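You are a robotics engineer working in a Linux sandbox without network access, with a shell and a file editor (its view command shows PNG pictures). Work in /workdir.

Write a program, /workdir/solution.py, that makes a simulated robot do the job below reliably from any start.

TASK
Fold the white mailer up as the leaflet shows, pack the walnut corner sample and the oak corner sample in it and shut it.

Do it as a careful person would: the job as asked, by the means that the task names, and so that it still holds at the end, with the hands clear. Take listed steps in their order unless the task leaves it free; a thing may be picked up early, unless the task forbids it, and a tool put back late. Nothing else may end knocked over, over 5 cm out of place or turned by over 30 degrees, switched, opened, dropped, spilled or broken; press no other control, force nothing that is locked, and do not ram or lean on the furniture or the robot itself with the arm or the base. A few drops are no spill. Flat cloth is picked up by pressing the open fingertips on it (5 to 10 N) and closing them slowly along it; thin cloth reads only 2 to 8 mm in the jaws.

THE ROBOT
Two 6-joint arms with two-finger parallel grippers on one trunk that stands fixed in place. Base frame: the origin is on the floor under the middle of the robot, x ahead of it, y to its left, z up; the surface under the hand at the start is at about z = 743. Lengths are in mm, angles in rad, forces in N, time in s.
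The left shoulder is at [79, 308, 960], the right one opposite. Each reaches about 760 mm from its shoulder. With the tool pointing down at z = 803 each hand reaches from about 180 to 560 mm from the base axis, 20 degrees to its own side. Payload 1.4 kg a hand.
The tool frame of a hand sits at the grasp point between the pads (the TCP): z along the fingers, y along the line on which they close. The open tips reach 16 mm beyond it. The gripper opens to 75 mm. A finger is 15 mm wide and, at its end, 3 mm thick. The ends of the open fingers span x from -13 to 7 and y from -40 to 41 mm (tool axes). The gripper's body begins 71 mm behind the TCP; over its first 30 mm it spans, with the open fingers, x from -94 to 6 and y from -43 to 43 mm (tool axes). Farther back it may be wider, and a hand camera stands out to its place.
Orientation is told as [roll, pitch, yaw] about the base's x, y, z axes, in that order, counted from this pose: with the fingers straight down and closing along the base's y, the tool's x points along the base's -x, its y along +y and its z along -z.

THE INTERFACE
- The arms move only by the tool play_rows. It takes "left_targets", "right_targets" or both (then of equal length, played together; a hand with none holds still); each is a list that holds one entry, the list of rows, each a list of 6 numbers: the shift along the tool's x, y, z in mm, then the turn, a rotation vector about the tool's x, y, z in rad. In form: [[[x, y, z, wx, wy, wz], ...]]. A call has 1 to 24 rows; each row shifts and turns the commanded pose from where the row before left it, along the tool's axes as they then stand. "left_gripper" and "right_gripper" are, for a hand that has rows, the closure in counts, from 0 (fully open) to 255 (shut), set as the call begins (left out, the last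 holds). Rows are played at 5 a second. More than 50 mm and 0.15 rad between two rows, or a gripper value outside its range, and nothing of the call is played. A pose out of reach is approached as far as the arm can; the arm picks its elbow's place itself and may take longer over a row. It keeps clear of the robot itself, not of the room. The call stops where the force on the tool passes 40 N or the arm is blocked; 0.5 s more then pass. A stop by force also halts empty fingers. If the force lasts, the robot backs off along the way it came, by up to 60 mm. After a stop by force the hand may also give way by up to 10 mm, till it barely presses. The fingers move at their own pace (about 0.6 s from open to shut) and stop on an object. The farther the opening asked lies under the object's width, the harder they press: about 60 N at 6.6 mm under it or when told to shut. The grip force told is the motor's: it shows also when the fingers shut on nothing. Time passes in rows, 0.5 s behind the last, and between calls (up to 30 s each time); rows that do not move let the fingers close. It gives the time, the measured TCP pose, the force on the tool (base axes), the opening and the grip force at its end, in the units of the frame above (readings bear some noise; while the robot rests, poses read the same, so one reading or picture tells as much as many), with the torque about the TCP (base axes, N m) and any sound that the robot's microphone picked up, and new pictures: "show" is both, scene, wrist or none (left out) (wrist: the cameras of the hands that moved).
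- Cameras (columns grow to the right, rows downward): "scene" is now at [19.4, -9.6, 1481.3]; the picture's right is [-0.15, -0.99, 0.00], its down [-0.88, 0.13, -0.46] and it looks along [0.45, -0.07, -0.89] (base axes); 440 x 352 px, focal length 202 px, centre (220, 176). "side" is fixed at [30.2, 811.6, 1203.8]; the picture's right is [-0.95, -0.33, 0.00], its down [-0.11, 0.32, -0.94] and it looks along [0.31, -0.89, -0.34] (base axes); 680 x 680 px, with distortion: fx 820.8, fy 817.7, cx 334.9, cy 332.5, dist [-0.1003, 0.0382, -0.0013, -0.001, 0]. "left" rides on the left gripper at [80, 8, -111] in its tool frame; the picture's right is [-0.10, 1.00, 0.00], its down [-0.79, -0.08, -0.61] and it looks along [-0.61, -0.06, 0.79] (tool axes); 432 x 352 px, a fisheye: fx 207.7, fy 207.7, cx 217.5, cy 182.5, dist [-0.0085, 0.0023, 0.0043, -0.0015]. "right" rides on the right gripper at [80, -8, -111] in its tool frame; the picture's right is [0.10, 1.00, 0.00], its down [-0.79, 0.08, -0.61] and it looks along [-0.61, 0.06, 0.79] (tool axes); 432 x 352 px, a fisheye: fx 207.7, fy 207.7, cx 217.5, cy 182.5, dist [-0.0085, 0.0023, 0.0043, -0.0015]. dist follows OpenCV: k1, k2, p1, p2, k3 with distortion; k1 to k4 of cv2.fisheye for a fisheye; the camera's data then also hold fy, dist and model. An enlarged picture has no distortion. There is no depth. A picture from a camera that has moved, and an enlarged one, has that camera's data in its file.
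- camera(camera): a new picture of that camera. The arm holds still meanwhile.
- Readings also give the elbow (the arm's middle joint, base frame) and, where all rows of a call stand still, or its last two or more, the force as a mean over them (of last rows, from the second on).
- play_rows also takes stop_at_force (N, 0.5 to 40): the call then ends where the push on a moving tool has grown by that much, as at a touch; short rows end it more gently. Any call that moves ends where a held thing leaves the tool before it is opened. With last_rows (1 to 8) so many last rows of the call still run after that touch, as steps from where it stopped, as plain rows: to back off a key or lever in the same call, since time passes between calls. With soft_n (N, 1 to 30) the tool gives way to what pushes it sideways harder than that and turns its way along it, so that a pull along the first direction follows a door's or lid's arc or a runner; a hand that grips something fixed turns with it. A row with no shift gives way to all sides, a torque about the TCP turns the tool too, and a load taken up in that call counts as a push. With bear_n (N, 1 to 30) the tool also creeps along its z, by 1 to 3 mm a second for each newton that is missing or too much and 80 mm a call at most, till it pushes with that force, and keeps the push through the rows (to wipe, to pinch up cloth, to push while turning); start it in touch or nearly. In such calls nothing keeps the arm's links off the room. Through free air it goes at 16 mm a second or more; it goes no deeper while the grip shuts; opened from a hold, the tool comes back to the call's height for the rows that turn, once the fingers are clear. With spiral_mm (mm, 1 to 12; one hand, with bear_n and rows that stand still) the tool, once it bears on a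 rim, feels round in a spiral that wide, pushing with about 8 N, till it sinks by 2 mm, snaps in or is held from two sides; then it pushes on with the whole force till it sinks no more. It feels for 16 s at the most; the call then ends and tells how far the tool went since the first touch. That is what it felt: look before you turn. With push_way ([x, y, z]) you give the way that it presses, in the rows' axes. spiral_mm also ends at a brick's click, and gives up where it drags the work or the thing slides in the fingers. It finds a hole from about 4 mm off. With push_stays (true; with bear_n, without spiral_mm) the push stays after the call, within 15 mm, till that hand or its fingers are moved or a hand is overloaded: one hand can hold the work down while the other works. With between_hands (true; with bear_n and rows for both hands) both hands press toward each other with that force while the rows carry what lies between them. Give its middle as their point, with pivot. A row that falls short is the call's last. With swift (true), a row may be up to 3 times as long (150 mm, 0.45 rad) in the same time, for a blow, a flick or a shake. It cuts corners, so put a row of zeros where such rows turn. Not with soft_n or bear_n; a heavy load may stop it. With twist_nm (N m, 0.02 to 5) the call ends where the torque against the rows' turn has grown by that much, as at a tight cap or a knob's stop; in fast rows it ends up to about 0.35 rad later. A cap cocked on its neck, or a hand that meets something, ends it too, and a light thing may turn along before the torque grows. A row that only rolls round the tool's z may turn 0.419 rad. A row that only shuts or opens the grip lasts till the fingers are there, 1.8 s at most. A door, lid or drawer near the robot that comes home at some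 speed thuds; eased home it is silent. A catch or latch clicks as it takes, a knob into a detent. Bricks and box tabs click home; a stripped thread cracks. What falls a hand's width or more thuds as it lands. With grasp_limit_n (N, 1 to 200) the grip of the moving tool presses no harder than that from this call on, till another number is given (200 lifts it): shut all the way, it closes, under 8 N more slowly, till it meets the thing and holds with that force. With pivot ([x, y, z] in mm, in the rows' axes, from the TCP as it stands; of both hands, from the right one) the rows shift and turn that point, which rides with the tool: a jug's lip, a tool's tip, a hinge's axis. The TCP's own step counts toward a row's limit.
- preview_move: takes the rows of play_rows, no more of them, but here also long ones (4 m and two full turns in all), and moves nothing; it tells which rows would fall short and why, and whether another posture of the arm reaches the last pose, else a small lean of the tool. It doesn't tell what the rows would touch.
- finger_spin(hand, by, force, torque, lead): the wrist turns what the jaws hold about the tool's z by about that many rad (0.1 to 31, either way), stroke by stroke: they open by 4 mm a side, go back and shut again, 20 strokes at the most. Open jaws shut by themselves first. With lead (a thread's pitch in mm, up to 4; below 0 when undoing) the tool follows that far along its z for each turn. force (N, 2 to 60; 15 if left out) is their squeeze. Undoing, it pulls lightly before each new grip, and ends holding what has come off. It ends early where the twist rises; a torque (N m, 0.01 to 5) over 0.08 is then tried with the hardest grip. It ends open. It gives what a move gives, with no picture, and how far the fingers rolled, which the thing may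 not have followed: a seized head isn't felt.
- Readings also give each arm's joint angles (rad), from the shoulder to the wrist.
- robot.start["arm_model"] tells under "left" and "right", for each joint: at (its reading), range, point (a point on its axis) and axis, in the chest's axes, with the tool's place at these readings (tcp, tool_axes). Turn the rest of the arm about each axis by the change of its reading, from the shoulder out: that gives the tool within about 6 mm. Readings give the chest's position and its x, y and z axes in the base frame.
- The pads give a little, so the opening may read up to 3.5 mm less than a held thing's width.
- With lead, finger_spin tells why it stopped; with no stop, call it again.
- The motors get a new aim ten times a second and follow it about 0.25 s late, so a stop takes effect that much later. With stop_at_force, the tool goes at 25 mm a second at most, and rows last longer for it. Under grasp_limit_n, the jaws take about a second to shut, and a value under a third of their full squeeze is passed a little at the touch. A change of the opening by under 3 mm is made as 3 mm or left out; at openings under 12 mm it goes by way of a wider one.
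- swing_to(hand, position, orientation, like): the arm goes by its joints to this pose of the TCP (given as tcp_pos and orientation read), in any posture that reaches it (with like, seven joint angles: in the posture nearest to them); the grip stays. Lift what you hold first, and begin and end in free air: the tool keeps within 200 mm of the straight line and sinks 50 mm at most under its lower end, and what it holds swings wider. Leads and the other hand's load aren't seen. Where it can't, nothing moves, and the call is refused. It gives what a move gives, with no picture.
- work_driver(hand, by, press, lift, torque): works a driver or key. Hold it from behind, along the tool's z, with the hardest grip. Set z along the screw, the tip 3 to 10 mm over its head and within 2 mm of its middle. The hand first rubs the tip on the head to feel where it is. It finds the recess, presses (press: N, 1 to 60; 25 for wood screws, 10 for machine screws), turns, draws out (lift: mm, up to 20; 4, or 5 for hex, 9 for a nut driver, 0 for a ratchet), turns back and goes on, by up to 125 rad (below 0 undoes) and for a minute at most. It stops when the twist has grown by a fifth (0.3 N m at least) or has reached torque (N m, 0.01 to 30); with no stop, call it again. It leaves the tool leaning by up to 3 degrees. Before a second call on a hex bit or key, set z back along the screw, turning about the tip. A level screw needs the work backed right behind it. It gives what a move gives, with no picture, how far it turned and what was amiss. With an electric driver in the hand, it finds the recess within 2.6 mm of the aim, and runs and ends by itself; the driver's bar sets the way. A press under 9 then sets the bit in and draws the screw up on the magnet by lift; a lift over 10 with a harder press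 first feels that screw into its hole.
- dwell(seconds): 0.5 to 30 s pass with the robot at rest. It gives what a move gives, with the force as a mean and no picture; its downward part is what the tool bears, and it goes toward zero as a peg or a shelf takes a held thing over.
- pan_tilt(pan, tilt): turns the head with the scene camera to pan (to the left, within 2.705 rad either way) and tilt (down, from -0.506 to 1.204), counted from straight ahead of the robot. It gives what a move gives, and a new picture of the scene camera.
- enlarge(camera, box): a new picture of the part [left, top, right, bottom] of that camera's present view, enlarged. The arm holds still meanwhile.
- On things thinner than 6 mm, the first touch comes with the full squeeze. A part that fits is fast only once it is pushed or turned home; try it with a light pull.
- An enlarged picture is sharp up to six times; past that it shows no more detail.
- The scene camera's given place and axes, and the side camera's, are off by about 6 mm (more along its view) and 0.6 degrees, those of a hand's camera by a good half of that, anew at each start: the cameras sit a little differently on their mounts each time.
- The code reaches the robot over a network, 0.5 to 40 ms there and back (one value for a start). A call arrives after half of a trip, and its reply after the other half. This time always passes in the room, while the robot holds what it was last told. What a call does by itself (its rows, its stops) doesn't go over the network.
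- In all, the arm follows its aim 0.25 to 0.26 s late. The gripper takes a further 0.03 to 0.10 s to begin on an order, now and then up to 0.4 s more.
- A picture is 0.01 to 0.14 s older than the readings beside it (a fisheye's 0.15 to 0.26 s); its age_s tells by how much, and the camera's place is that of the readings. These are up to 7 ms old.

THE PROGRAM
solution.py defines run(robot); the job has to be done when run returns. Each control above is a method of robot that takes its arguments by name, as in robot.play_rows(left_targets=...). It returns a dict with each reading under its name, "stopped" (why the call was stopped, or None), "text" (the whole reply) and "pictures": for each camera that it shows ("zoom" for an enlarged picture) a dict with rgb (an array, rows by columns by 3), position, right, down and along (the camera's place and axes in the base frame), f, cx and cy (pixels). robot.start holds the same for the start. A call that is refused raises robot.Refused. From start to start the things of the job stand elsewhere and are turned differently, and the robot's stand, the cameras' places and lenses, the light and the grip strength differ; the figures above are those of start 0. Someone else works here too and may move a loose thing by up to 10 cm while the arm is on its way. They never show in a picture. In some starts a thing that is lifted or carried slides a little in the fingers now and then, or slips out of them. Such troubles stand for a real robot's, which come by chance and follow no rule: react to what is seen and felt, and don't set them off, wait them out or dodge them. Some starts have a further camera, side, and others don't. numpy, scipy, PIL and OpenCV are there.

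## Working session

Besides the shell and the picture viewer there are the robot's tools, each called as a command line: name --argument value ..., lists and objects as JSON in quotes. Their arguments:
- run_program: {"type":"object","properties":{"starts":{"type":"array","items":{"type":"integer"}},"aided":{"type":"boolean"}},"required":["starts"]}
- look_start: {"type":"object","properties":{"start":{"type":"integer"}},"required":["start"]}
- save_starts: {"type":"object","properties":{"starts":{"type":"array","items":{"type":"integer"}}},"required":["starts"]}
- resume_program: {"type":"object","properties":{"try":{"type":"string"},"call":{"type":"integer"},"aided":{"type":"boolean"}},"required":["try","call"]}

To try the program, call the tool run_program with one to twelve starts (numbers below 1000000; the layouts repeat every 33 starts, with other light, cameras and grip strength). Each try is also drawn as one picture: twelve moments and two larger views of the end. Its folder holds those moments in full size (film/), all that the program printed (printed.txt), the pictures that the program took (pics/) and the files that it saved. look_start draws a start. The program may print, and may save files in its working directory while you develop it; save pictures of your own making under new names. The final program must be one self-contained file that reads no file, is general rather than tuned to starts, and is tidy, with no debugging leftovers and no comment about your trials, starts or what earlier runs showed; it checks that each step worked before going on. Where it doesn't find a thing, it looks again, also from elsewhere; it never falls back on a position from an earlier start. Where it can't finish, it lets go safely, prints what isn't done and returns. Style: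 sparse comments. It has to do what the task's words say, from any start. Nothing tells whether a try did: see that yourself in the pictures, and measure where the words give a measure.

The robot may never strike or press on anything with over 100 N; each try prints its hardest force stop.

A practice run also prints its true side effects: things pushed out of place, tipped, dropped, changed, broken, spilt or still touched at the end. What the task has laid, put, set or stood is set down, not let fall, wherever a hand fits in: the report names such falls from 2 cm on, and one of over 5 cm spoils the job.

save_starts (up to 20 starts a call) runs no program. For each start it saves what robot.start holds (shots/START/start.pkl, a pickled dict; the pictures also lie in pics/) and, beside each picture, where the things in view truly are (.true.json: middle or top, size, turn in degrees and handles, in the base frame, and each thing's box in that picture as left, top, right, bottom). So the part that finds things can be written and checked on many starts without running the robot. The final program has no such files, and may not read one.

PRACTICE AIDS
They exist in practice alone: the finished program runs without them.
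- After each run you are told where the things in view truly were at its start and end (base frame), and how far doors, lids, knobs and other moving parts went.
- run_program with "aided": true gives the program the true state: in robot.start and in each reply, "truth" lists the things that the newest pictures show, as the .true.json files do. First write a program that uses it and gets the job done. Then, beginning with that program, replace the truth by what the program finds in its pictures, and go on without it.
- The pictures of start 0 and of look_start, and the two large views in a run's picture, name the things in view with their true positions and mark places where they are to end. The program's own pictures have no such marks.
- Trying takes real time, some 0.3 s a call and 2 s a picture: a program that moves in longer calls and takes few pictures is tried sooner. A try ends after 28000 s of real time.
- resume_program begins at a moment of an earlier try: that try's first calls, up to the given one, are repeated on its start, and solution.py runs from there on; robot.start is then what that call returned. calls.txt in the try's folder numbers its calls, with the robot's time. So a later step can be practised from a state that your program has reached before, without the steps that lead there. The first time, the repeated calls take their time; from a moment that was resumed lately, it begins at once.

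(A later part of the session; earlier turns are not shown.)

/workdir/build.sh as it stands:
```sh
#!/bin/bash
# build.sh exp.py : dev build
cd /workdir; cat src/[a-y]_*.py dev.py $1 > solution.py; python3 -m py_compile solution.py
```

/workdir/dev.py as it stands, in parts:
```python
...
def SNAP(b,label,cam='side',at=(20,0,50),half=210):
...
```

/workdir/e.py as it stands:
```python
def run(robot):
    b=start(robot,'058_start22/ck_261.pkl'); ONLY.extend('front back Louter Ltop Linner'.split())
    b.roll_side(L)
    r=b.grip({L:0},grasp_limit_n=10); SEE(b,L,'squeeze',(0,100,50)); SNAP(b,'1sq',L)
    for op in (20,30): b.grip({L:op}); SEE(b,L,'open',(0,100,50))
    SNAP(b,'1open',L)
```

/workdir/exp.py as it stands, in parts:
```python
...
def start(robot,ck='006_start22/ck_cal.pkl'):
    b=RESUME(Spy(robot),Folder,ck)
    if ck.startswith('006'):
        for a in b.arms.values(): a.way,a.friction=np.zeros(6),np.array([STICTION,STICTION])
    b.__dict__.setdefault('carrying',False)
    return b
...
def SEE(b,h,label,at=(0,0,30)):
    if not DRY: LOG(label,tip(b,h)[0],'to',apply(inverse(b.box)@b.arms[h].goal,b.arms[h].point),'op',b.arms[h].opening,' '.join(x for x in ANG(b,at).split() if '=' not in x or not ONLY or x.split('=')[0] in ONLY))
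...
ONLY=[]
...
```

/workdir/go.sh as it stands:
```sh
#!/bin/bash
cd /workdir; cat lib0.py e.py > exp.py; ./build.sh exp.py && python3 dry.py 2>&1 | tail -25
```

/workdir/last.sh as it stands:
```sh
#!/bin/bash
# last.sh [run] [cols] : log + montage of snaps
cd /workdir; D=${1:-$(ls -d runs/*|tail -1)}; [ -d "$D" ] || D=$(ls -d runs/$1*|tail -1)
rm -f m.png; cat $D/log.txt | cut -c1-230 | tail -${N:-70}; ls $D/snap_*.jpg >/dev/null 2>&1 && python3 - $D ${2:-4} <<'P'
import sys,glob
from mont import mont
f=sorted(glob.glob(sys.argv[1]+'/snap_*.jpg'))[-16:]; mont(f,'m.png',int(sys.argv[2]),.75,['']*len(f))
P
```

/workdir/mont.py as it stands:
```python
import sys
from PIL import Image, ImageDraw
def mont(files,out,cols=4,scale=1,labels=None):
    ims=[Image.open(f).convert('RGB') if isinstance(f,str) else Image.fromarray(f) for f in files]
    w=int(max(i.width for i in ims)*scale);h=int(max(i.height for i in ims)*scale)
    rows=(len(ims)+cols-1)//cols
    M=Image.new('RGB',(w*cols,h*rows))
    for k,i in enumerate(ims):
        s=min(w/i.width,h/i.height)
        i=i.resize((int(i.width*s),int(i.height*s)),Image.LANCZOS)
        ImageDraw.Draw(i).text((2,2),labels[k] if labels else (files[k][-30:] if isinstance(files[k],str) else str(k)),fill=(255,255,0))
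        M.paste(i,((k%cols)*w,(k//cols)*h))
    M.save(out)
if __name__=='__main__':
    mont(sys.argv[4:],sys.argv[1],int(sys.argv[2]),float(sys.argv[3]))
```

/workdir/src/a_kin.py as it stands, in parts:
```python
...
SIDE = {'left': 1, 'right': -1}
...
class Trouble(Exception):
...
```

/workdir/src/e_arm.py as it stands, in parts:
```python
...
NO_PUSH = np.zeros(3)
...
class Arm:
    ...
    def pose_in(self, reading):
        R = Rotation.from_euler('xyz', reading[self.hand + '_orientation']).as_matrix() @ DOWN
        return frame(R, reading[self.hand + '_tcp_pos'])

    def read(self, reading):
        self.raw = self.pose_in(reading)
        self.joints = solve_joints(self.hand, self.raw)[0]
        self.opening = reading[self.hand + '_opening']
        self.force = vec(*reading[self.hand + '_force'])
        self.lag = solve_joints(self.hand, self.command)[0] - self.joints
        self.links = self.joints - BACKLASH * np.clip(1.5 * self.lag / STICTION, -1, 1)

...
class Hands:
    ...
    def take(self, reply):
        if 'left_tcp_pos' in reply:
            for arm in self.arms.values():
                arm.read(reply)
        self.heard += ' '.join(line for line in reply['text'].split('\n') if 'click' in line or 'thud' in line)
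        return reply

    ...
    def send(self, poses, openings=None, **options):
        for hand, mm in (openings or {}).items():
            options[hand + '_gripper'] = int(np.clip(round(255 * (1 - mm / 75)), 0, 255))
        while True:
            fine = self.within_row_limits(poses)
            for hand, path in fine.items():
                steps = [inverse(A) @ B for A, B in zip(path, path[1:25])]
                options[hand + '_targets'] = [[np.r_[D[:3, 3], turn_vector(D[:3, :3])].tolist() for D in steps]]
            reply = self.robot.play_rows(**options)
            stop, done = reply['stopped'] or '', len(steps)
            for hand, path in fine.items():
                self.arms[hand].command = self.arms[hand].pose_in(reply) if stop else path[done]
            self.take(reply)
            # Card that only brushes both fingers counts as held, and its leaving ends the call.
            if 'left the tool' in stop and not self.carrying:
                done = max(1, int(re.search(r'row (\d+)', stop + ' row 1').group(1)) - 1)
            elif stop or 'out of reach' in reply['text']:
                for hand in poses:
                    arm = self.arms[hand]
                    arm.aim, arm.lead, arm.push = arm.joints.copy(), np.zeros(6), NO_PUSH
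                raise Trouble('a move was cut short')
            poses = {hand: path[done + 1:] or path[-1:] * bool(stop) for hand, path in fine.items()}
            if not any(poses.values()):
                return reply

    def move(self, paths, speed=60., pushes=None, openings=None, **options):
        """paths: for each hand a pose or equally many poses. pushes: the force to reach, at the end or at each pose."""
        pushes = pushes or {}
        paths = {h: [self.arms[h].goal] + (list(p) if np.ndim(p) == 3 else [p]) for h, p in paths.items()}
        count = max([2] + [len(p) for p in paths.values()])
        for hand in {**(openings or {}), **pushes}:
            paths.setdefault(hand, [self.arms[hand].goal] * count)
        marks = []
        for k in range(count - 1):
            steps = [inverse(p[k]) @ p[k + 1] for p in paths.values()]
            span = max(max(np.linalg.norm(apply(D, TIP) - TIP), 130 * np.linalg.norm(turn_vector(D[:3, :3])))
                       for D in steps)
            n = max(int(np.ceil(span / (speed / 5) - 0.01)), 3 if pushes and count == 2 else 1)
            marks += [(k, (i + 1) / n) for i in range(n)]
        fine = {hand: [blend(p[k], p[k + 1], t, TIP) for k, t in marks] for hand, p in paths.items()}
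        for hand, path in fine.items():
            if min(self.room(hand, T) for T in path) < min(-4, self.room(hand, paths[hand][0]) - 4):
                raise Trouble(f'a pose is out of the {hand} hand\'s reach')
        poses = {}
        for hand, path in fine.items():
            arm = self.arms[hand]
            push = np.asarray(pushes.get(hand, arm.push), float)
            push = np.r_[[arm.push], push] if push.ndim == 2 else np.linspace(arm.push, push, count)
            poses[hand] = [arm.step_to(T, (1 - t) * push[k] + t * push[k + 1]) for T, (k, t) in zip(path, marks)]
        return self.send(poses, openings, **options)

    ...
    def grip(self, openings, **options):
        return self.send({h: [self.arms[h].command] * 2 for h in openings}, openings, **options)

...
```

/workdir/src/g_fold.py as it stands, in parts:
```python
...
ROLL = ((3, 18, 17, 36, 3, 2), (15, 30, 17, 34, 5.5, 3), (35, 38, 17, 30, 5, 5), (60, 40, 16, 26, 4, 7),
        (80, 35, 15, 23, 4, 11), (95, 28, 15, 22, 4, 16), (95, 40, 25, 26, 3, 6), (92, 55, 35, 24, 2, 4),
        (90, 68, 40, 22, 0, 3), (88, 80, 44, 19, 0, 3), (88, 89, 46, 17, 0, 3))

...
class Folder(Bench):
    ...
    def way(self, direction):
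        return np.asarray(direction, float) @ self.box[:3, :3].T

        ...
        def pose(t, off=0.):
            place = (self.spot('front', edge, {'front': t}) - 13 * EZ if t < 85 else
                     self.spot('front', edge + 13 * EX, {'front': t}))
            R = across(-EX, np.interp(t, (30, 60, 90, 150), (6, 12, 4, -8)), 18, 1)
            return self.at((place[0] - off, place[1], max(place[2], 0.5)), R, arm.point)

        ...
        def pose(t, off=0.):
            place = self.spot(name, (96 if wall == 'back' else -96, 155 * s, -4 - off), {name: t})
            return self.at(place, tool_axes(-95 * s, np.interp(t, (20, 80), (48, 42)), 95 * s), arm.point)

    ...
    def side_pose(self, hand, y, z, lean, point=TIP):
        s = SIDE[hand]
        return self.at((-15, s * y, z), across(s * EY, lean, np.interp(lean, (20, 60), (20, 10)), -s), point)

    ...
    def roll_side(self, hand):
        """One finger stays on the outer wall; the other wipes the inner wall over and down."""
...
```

```bash
cd /workdir && ./last.sh "" 3
```

```text
[265] [3, 18, 17, 36] 51 0.0 [-16.9 107.1  59.8] to [-15.  106.4  61.1] op 50.2 (393,25,8) t0 back=86 front=92 Linner=18 Louter=90 Ltop=3
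[267] [15, 30, 17, 34] 51 0.0 [-16.6 103.   59.3] to [-15.  102.6  58.4] op 50.2 (393,25,8) t0 back=86 front=92 Linner=30 Louter=90 Ltop=11
[269] [35, 38, 17, 30] 50 0.5 [-16.   99.2  53.8] to [-15.   99.1  52.5] op 50.5 (393,25,8) t0 back=86 front=92 Linner=37 Louter=90 Ltop=29
[271] [60, 40, 16, 26] 46 1.1 [-15.8  99.5  48.4] to [-15.   98.   45.6] op 46.7 (393,25,8) t0 back=86 front=92 Linner=39 Louter=90 Ltop=47
[273] [80, 35, 15, 23] 43 4.5 [-15.4  99.5  44. ] to [-15.   98.5  41.2] op 43.7 (393,25,8) t0 back=86 front=92 Linner=40 Louter=90 Ltop=59
[275] [95, 28, 15, 22] 40 5.9 [-15.4 100.   35.9] to [-15.   98.9  38.9] op 41.0 (393,25,8) t0 back=86 front=91 Linner=33 Louter=90 Ltop=91
[276] STOPPED stopped in row 7 (left hand): the held thing left the tool; the comman [-0.7, 0.2, 1.3] [0.5, 0.3, 2.5]
[278] [95, 40, 25, 26] 34 2.0 [-16.6  97.4  34.3] to [-15.   96.2  36. ] op 31.9 (393,24,8) t0 back=86 front=91 Linner=42 Louter=89 Ltop=98
[279] STOPPED stopped in row 6 (left hand): the held thing left the tool; the comman [0.1, 0.2, 0.8] [-0.5, -0.1, 0.3]
[281] [92, 55, 35, 24] 30 3.3 [-17.8  95.4  28.3] to [-15.   95.4  29.2] op 29.6 (392,24,8) t0 back=86 front=91 Linner=50 Louter=89 Ltop=98
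[283] [90, 68, 40, 22] 25 2.6 [-17.4  97.5  23. ] to [-15.   97.4  24.3] op 23.2 (392,23,8) t0 back=86 front=91 Linner=62 Louter=89 Ltop=98
[285] [88, 80, 44, 19] 19 19.2 [-17.3  97.7  23. ] to [-15.  100.3  19.9] op 21.7 (392,23,8) t0 back=86 front=91 Linner=64 Louter=89 Ltop=98
[287] [88, 89, 46, 17] 12 19.6 [-17.3  97.7  22.8] to [-15.  103.6  17.3] op 21.7 (392,23,8) t0 back=86 front=91 Linner=64 Louter=89 Ltop=98
[289] squeeze [-17.3  97.8  22.9] to [-15.  103.6  17.3] op 21.7 (392,23,8) t0 back=86 front=91 Linner=64 Louter=89 Ltop=97
[290] SNAP 1sq
[292] open [-17.2  97.8  22.9] to [-15.  103.6  17.3] op 21.7 (392,23,8) t0 back=86 front=91 Linner=64 Louter=89 Ltop=97
[294] open [-18.9  98.9  16.4] to [-15.  103.6  17.3] op 30.0 (392,23,8) t0 back=86 front=91 Linner=63 Louter=89 Ltop=98
[295] SNAP 1open
```

```bash
cd /workdir && python3 - <<'P'
s=open('src/e_arm.py').read()
a=s.index("            stop, done = reply"); b=s.index("    def move(")
s=s[:a]+'''            stop, done = reply['stopped'] or '', len(steps)
            wanted = {hand: [arm.command] for hand, arm in self.arms.items()}
            for hand, arm in self.arms.items():
                arm.command = arm.pose_in(reply) if stop else fine[hand][done] if hand in fine else arm.command
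            self.take(reply)
            # Card that only brushes both fingers counts as held, and its leaving ends the call.
            if 'left the tool' in stop and not self.carrying:
                done = min(done, max(1, int(re.search(r'row (\\d+)', stop + ' row 1').group(1)) - 1))
                left = {hand: path[done:done + 1] + path[done:] for hand, path in fine.items()}
                poses = {hand: left.get(hand) or wanted[hand] * max(map(len, left.values())) for hand in SIDE}
            elif stop or 'out of reach' in reply['text']:
                for arm in self.arms.values():
                    arm.aim, arm.lead, arm.push = arm.joints.copy(), np.zeros(6), NO_PUSH
                raise Trouble('a move was cut short')
            else:
                poses = {hand: path[done + 1:] for hand, path in fine.items()}
                if not any(poses.values()):
                    return reply

'''+s[b:]
open('src/e_arm.py','w').write(s)
s=open('src/g_fold.py').read()
s=s.replace("""(95, 40, 25, 26, 3, 6), (92, 55, 35, 24, 2, 4),
        (90, 68, 40, 22, 0, 3), (88, 80, 44, 19, 0, 3), (88, 89, 46, 17, 0, 3))""","""(95, 40, 28, 24, 3, 5), (92, 58, 50, 14, 1, 3),
        (80, 78, 46, 18, 0, -2), (66, 102, 42, 24, 0, -4), (64, 115, 38, 28, 0, -4), (85, 94, 44, 20, 0, 4))""")
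open('src/g_fold.py','w').write(s)
P
./go.sh
```

```text
dry ok
```

resume_program --try "058_start22" --call 261 --aided true

```text
start 22: the program ran to its end; ended at 445 s after 36 calls; force stops 0; side effects: sample mailer left inner is still touched; sample mailer right front ear is still touched; sample mailer right back ear is still touched; picture: runs/062_start22/film.png
truly, at the start (base frame, mm): white mailer middle [394.0, 32.0, 758.0], turned -81.0 degrees; walnut corner sample middle [514.0, 326.0, 766.0], turned -88.0 degrees; white mailer inside top [398.0, 32.0, 759.0], turned -81.0 degrees; oak corner sample middle [520.0, -260.0, 766.0], turned -50.0 degrees; white mailer left front ear middle [277.0, 150.0, 758.0], turned to -0.0 degrees (shut 90.0, open 0.0); white mailer left outer wall middle [372.0, 170.0, 758.0], turned to 0.0 degrees (shut 90.0, open 0.0); white mailer left wall top middle [366.0, 204.0, 758.0], turned to -0.0 degrees (shut 90.0, open 0.0); white mailer left inner wall middle [361.0, 238.0, 758.0], turned to -0.0 degrees (shut 90.0, open 0.0); white mailer front wall middle [297.0, 16.0, 758.0], turned to 0.0 degrees (shut 90.0, open 0.0); white mailer left back ear middle [468.0, 180.0, 758.0], turned to 0.0 degrees (shut 90.0, open 0.0); white mailer back wall middle [491.0, 47.0, 758.0], turned to 0.0 degrees (shut 90.0, open 0.0); white mailer right front ear middle [320.0, -117.0, 758.0], turned to -0.0 degrees (shut 90.0, open 0.0); white mailer left lid wing middle [568.0, 182.0, 758.0], turned to 0.0 degrees (shut 90.0, open 0.0); white mailer right outer wall middle [416.0, -106.0, 758.0], turned to 0.0 degrees (shut 90.0, open 0.0); white mailer lid middle [586.0, 63.0, 758.0], turned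 to -0.0 degrees (shut 90.0, open 0.0); packing work board middle [523.0, -49.0, 752.0], turned -81.0 degrees
truly, at the end (base frame, mm): white mailer middle [393.0, 24.0, 758.0], turned -83.0 degrees; walnut corner sample middle [514.0, 326.0, 766.0], turned -88.0 degrees; white mailer inside top [397.0, 25.0, 759.0], turned -83.0 degrees; oak corner sample middle [520.0, -260.0, 766.0], turned -50.0 degrees; white mailer left front ear middle [344.0, 124.0, 787.0], turned to 89.6 degrees (shut 90.0, open 0.0); white mailer left inner wall middle [381.0, 115.0, 791.0], turned to 64.0 degrees (shut 90.0, open 0.0); white mailer left outer wall middle [379.0, 132.0, 790.0], turned to 89.1 degrees (shut 90.0, open 0.0); white mailer left wall top middle [379.0, 129.0, 821.0], turned to 95.9 degrees (shut 90.0, open 0.0); white mailer right front ear middle [363.0, -67.0, 788.0], turned to 127.2 degrees (shut 90.0, open 0.0); white mailer left back ear middle [417.0, 133.0, 789.0], turned to 89.5 degrees (shut 90.0, open 0.0); white mailer right back ear middle [445.0, -62.0, 789.0], turned to 114.7 degrees (shut 90.0, open 0.0); white mailer front wall middle [328.0, 16.0, 789.0], turned to 91.2 degrees (shut 90.0, open 0.0); white mailer back wall middle [460.0, 33.0, 790.0], turned to 87.5 degrees (shut 90.0, open 0.0); white mailer right outer wall middle [411.0, -115.0, 758.0], turned to 0.8 degrees (shut 90.0, open 0.0); white mailer lid middle [466.0, 34.0, 886.0], turned to -1.4 degrees (shut 90.0, open 0.0); white mailer right lid wing middle [482.0, -86.0, 887.0], turned to 0.0 degrees (shut 90.0, open 0.0)
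truly, parts that move: white mailer left front ear turns from 90 (shut) to 0 (open) degrees: -0 at the start, -0 to 90 on the way, 89.6 at the end; white mailer left outer wall turns from 90 (shut) to 0 (open) degrees: 0 at the start, 0 to 90.4 on the way, 89.1 at the end; white mailer left wall top turns from 90 (shut) to 0 (open) degrees: -0 at the start, -0 to 97.9 on the way, 95.9 at the end; white mailer left inner wall turns from 90 (shut) to 0 (open) degrees: -0 at the start, -0 to 66.3 on the way, 64 at the end; white mailer front wall turns from 90 (shut) to 0 (open) degrees: 0 at the start, 0 to 92 on the way, 91.2 at the end; white mailer left back ear turns from 90 (shut) to 0 (open) degrees: 0 at the start, 0 to 90 on the way, 89.5 at the end; white mailer back wall turns from 90 (shut) to 0 (open) degrees: 0 at the start, 0 to 87.5 on the way, 87.5 at the end; white mailer right front ear turns from 90 (shut) to 0 (open) degrees: -0 at the start, -0 to 127.2 on the way, 127.2 at the end
```

```bash
cd /workdir && N=14 ./last.sh "" 3
```

```text
[275] [95, 28, 15, 22] 40 5.8 [-15.5 100.   36.3] to [-15.   98.9  38.9] op 40.7 (393,24,8) t0 back=86 front=91 Linner=33 Louter=89 Ltop=91
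[277] [95, 40, 28, 24] 35 2.3 [-16.3  95.8  32.5] to [-15.   95.2  33.9] op 35.3 (393,24,8) t0 back=87 front=91 Linner=38 Louter=89 Ltop=98
[278] STOPPED stopped in row 1 (left hand): the held thing left the tool; the comman [0.6, 0.1, 1.0] [0.0, 0.1, 2.0]
[280] [92, 58, 50, 14] 35 1.9 [-15.8  92.   18.5] to [-15.   92.5  17.2] op 35.3 (393,24,8) t0 back=87 front=91 Linner=51 Louter=89 Ltop=98
[281] STOPPED stopped in row 3 (left hand): the held thing left the tool; the comman [-0.1, -1.3, -1.0] [0.1, 0.0, 2.9]
[283] [80, 78, 46, 18] 27 2.3 [-15.3  98.3  20.7] to [-15.   96.3  20.1] op 25.8 (393,24,8) t0 back=87 front=91 Linner=61 Louter=89 Ltop=98
[285] [66, 102, 42, 24] 18 20.0 [-14.7  98.3  25.7] to [-15.  100.8  24.6] op 22.0 (393,24,7) t1 back=87 front=91 Linner=65 Louter=89 Ltop=97
[287] [64, 115, 38, 28] 10 19.5 [-14.4  98.4  29.4] to [-15.  104.9  28.1] op 22.0 (393,24,7) t2 back=87 front=91 Linner=65 Louter=89 Ltop=96
[289] [85, 94, 44, 20] 10 19.7 [-15.7  98.8  21.8] to [-15.  104.5  19.9] op 22.0 (393,24,7) t0 back=88 front=91 Linner=66 Louter=89 Ltop=96
[291] squeeze [-15.4  98.7  21.9] to [-15.  104.5  19.9] op 22.4 (393,24,7) t0 back=88 front=91 Linner=66 Louter=89 Ltop=96
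[292] SNAP 1sq
[294] open [-15.4  98.7  21.9] to [-15.  104.5  19.9] op 22.4 (393,24,7) t0 back=88 front=91 Linner=66 Louter=89 Ltop=96
[296] open [-17.9  99.1  18.7] to [-15.  104.5  19.9] op 30.4 (393,24,7) t0 back=88 front=91 Linner=64 Louter=89 Ltop=96
[297] SNAP 1open
```

```bash
cd /workdir && cat > e.py <<'E'
def run(robot):
    global ROLL
    b=start(robot,'058_start22/ck_261.pkl'); ONLY.extend('front back Louter Ltop Linner'.split())
    ROLL=ROLL[:8]
    b.roll_side(L); SNAP(b,'1a',L); S=lambda t:SEE(b,L,t,(0,100,50))
    b.move({L:b.side_pose(L,97,13,-8)},20,{L:b.way((0,2,0))},{L:34}); S('lean')
    b.move({L:b.side_pose(L,105,14,-6)},20,{L:b.way((0,4,0))},{L:15},grasp_limit_n=16); S('close')
    b.move({L:b.side_pose(L,105,14,0)},20,{L:b.way((0,2,0))},{L:0}); S('shut')
    b.grip({L:0}); S('shut'); SNAP(b,'1sq',L)
    for op in (14,30): b.grip({L:op}); S('open')
    SNAP(b,'1open',L)
E
./go.sh
```

```text
dry ok
```

resume_program --try "058_start22" --call 261 --aided true

```text
start 22: the program ran to its end; ended at 445 s after 34 calls; force stops 0; side effects: sample mailer left inner is still touched; sample mailer right front ear is still touched; sample mailer right back ear is still touched; picture: runs/063_start22/film.png
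truly, at the start (base frame, mm): white mailer middle [394.0, 32.0, 758.0], turned -81.0 degrees; walnut corner sample middle [514.0, 326.0, 766.0], turned -88.0 degrees; white mailer inside top [398.0, 32.0, 759.0], turned -81.0 degrees; oak corner sample middle [520.0, -260.0, 766.0], turned -50.0 degrees; white mailer left front ear middle [277.0, 150.0, 758.0], turned to -0.0 degrees (shut 90.0, open 0.0); white mailer left outer wall middle [372.0, 170.0, 758.0], turned to 0.0 degrees (shut 90.0, open 0.0); white mailer left wall top middle [366.0, 204.0, 758.0], turned to -0.0 degrees (shut 90.0, open 0.0); white mailer left inner wall middle [361.0, 238.0, 758.0], turned to -0.0 degrees (shut 90.0, open 0.0); white mailer front wall middle [297.0, 16.0, 758.0], turned to 0.0 degrees (shut 90.0, open 0.0); white mailer left back ear middle [468.0, 180.0, 758.0], turned to 0.0 degrees (shut 90.0, open 0.0); white mailer back wall middle [491.0, 47.0, 758.0], turned to 0.0 degrees (shut 90.0, open 0.0); white mailer right front ear middle [320.0, -117.0, 758.0], turned to -0.0 degrees (shut 90.0, open 0.0); white mailer left lid wing middle [568.0, 182.0, 758.0], turned to 0.0 degrees (shut 90.0, open 0.0); white mailer right outer wall middle [416.0, -106.0, 758.0], turned to 0.0 degrees (shut 90.0, open 0.0); white mailer lid middle [586.0, 63.0, 758.0], turned to -0.0 degrees (shut 90.0, open 0.0); packing work board middle [523.0, -49.0, 752.0], turned -81.0 degrees
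truly, at the end (base frame, mm): white mailer middle [393.0, 24.0, 758.0], turned -82.0 degrees; walnut corner sample middle [514.0, 326.0, 766.0], turned -88.0 degrees; white mailer inside top [397.0, 25.0, 759.0], turned -82.0 degrees; oak corner sample middle [520.0, -260.0, 766.0], turned -50.0 degrees; white mailer left front ear middle [343.0, 124.0, 787.0], turned to 89.6 degrees (shut 90.0, open 0.0); white mailer left outer wall middle [378.0, 132.0, 790.0], turned to 88.9 degrees (shut 90.0, open 0.0); white mailer left inner wall middle [381.0, 117.0, 792.0], turned to 78.8 degrees (shut 90.0, open 0.0); white mailer left wall top middle [379.0, 129.0, 821.0], turned to 85.0 degrees (shut 90.0, open 0.0); white mailer left back ear middle [417.0, 134.0, 790.0], turned to 89.5 degrees (shut 90.0, open 0.0); white mailer right front ear middle [363.0, -67.0, 788.0], turned to 127.0 degrees (shut 90.0, open 0.0); white mailer right back ear middle [445.0, -62.0, 789.0], turned to 114.5 degrees (shut 90.0, open 0.0); white mailer front wall middle [328.0, 16.0, 789.0], turned to 91.3 degrees (shut 90.0, open 0.0); white mailer back wall middle [460.0, 33.0, 790.0], turned to 87.3 degrees (shut 90.0, open 0.0); white mailer right outer wall middle [411.0, -114.0, 758.0], turned to 0.2 degrees (shut 90.0, open 0.0); white mailer lid middle [466.0, 34.0, 886.0], turned to -1.4 degrees (shut 90.0, open 0.0); white mailer right lid wing middle [482.0, -85.0, 887.0], turned to 0.0 degrees (shut 90.0, open 0.0)
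truly, parts that move: white mailer left front ear turns from 90 (shut) to 0 (open) degrees: -0 at the start, -0 to 90 on the way, 89.6 at the end; white mailer left outer wall turns from 90 (shut) to 0 (open) degrees: 0 at the start, 0 to 90.4 on the way, 88.9 at the end; white mailer left wall top turns from 90 (shut) to 0 (open) degrees: -0 at the start, -0 to 98 on the way, 85 at the end; white mailer left inner wall turns from 90 (shut) to 0 (open) degrees: -0 at the start, -0 to 81.8 on the way, 78.8 at the end; white mailer front wall turns from 90 (shut) to 0 (open) degrees: 0 at the start, 0 to 92 on the way, 91.3 at the end; white mailer left back ear turns from 90 (shut) to 0 (open) degrees: 0 at the start, 0 to 90 on the way, 89.5 at the end; white mailer back wall turns from 90 (shut) to 0 (open) degrees: 0 at the start, 0 to 87.3 on the way, 87.3 at the end; white mailer right front ear turns from 90 (shut) to 0 (open) degrees: -0 at the start, -0 to 127 on the way, 127 at the end
```

```bash
cd /workdir && N=14 ./last.sh "" 3
```

```text
[273] [80, 35, 15, 23] 43 4.1 [-15.8  99.5  44.2] to [-15.   98.5  41.2] op 43.7 (393,25,8) t0 back=86 front=92 Linner=40 Louter=90 Ltop=59
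[275] [95, 28, 15, 22] 40 5.9 [-15.7 100.   36.3] to [-15.   98.9  38.9] op 40.7 (393,25,8) t0 back=86 front=91 Linner=32 Louter=90 Ltop=91
[276] STOPPED stopped in row 7 (left hand): the held thing left the tool; the comman [-0.7, -0.1, 0.8] [0.4, 0.2, 2.5]
[278] [95, 40, 28, 24] 35 2.1 [-16.4  95.7  32.2] to [-15.   95.2  33.9] op 35.3 (393,24,8) t0 back=87 front=91 Linner=39 Louter=89 Ltop=98
[280] [92, 58, 50, 14] 35 1.8 [-15.7  92.3  17.8] to [-15.   92.5  17.2] op 35.3 (393,24,8) t0 back=87 front=91 Linner=51 Louter=89 Ltop=98
[281] SNAP 1a
[283] lean [-16.4  98.7  14. ] to [-15.  97.  13.] op 34.6 (393,24,8) t0 back=87 front=91 Linner=61 Louter=89 Ltop=98
[285] close [-16.1 100.   14.9] to [-15. 105.  14.] op 27.0 (393,24,8) t0 back=87 front=91 Linner=67 Louter=89 Ltop=95
[287] shut [-15.   99.9  16.4] to [-15. 105.  14.] op 21.7 (393,24,8) t0 back=87 front=91 Linner=78 Louter=89 Ltop=87
[289] shut [-15.1 100.1  16.4] to [-15. 105.  14.] op 20.5 (393,24,8) t0 back=87 front=91 Linner=80 Louter=89 Ltop=85
[290] SNAP 1sq
[292] open [-15.1 100.2  16.4] to [-15. 105.  14.] op 20.1 (393,24,8) t0 back=87 front=91 Linner=82 Louter=89 Ltop=84
[294] open [-15.6 102.4  15.8] to [-15. 105.  14.] op 30.4 (393,24,8) t0 back=87 front=91 Linner=79 Louter=89 Ltop=85
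[295] SNAP 1open
```

```bash
cd /workdir && ls && wc -l src/*.py lib0.py dev.py e.py
```

```text
__pycache__
build.sh
cal.pkl
dev.py
dry.py
e.py
exp.py
exp1.py
go.sh
last.sh
lay.py
lib0.py
lib_old.py
m.png
m2.png
mont.py
off.py
pics
runs
shots
solution.py
src
start0
t.py
t0.py
t1.py
t2.py
t3.py
t4.py
t5.py
t6.py
t7.py
t8.py
t9.py
  124 src/a_kin.py
   41 src/b_cam.py
   85 src/c_box.py
   99 src/d_see.py
  266 src/e_arm.py
   91 src/f_cell.py
  236 src/g_fold.py
   64 lib0.py
   70 dev.py
   11 e.py
 1087 total
```

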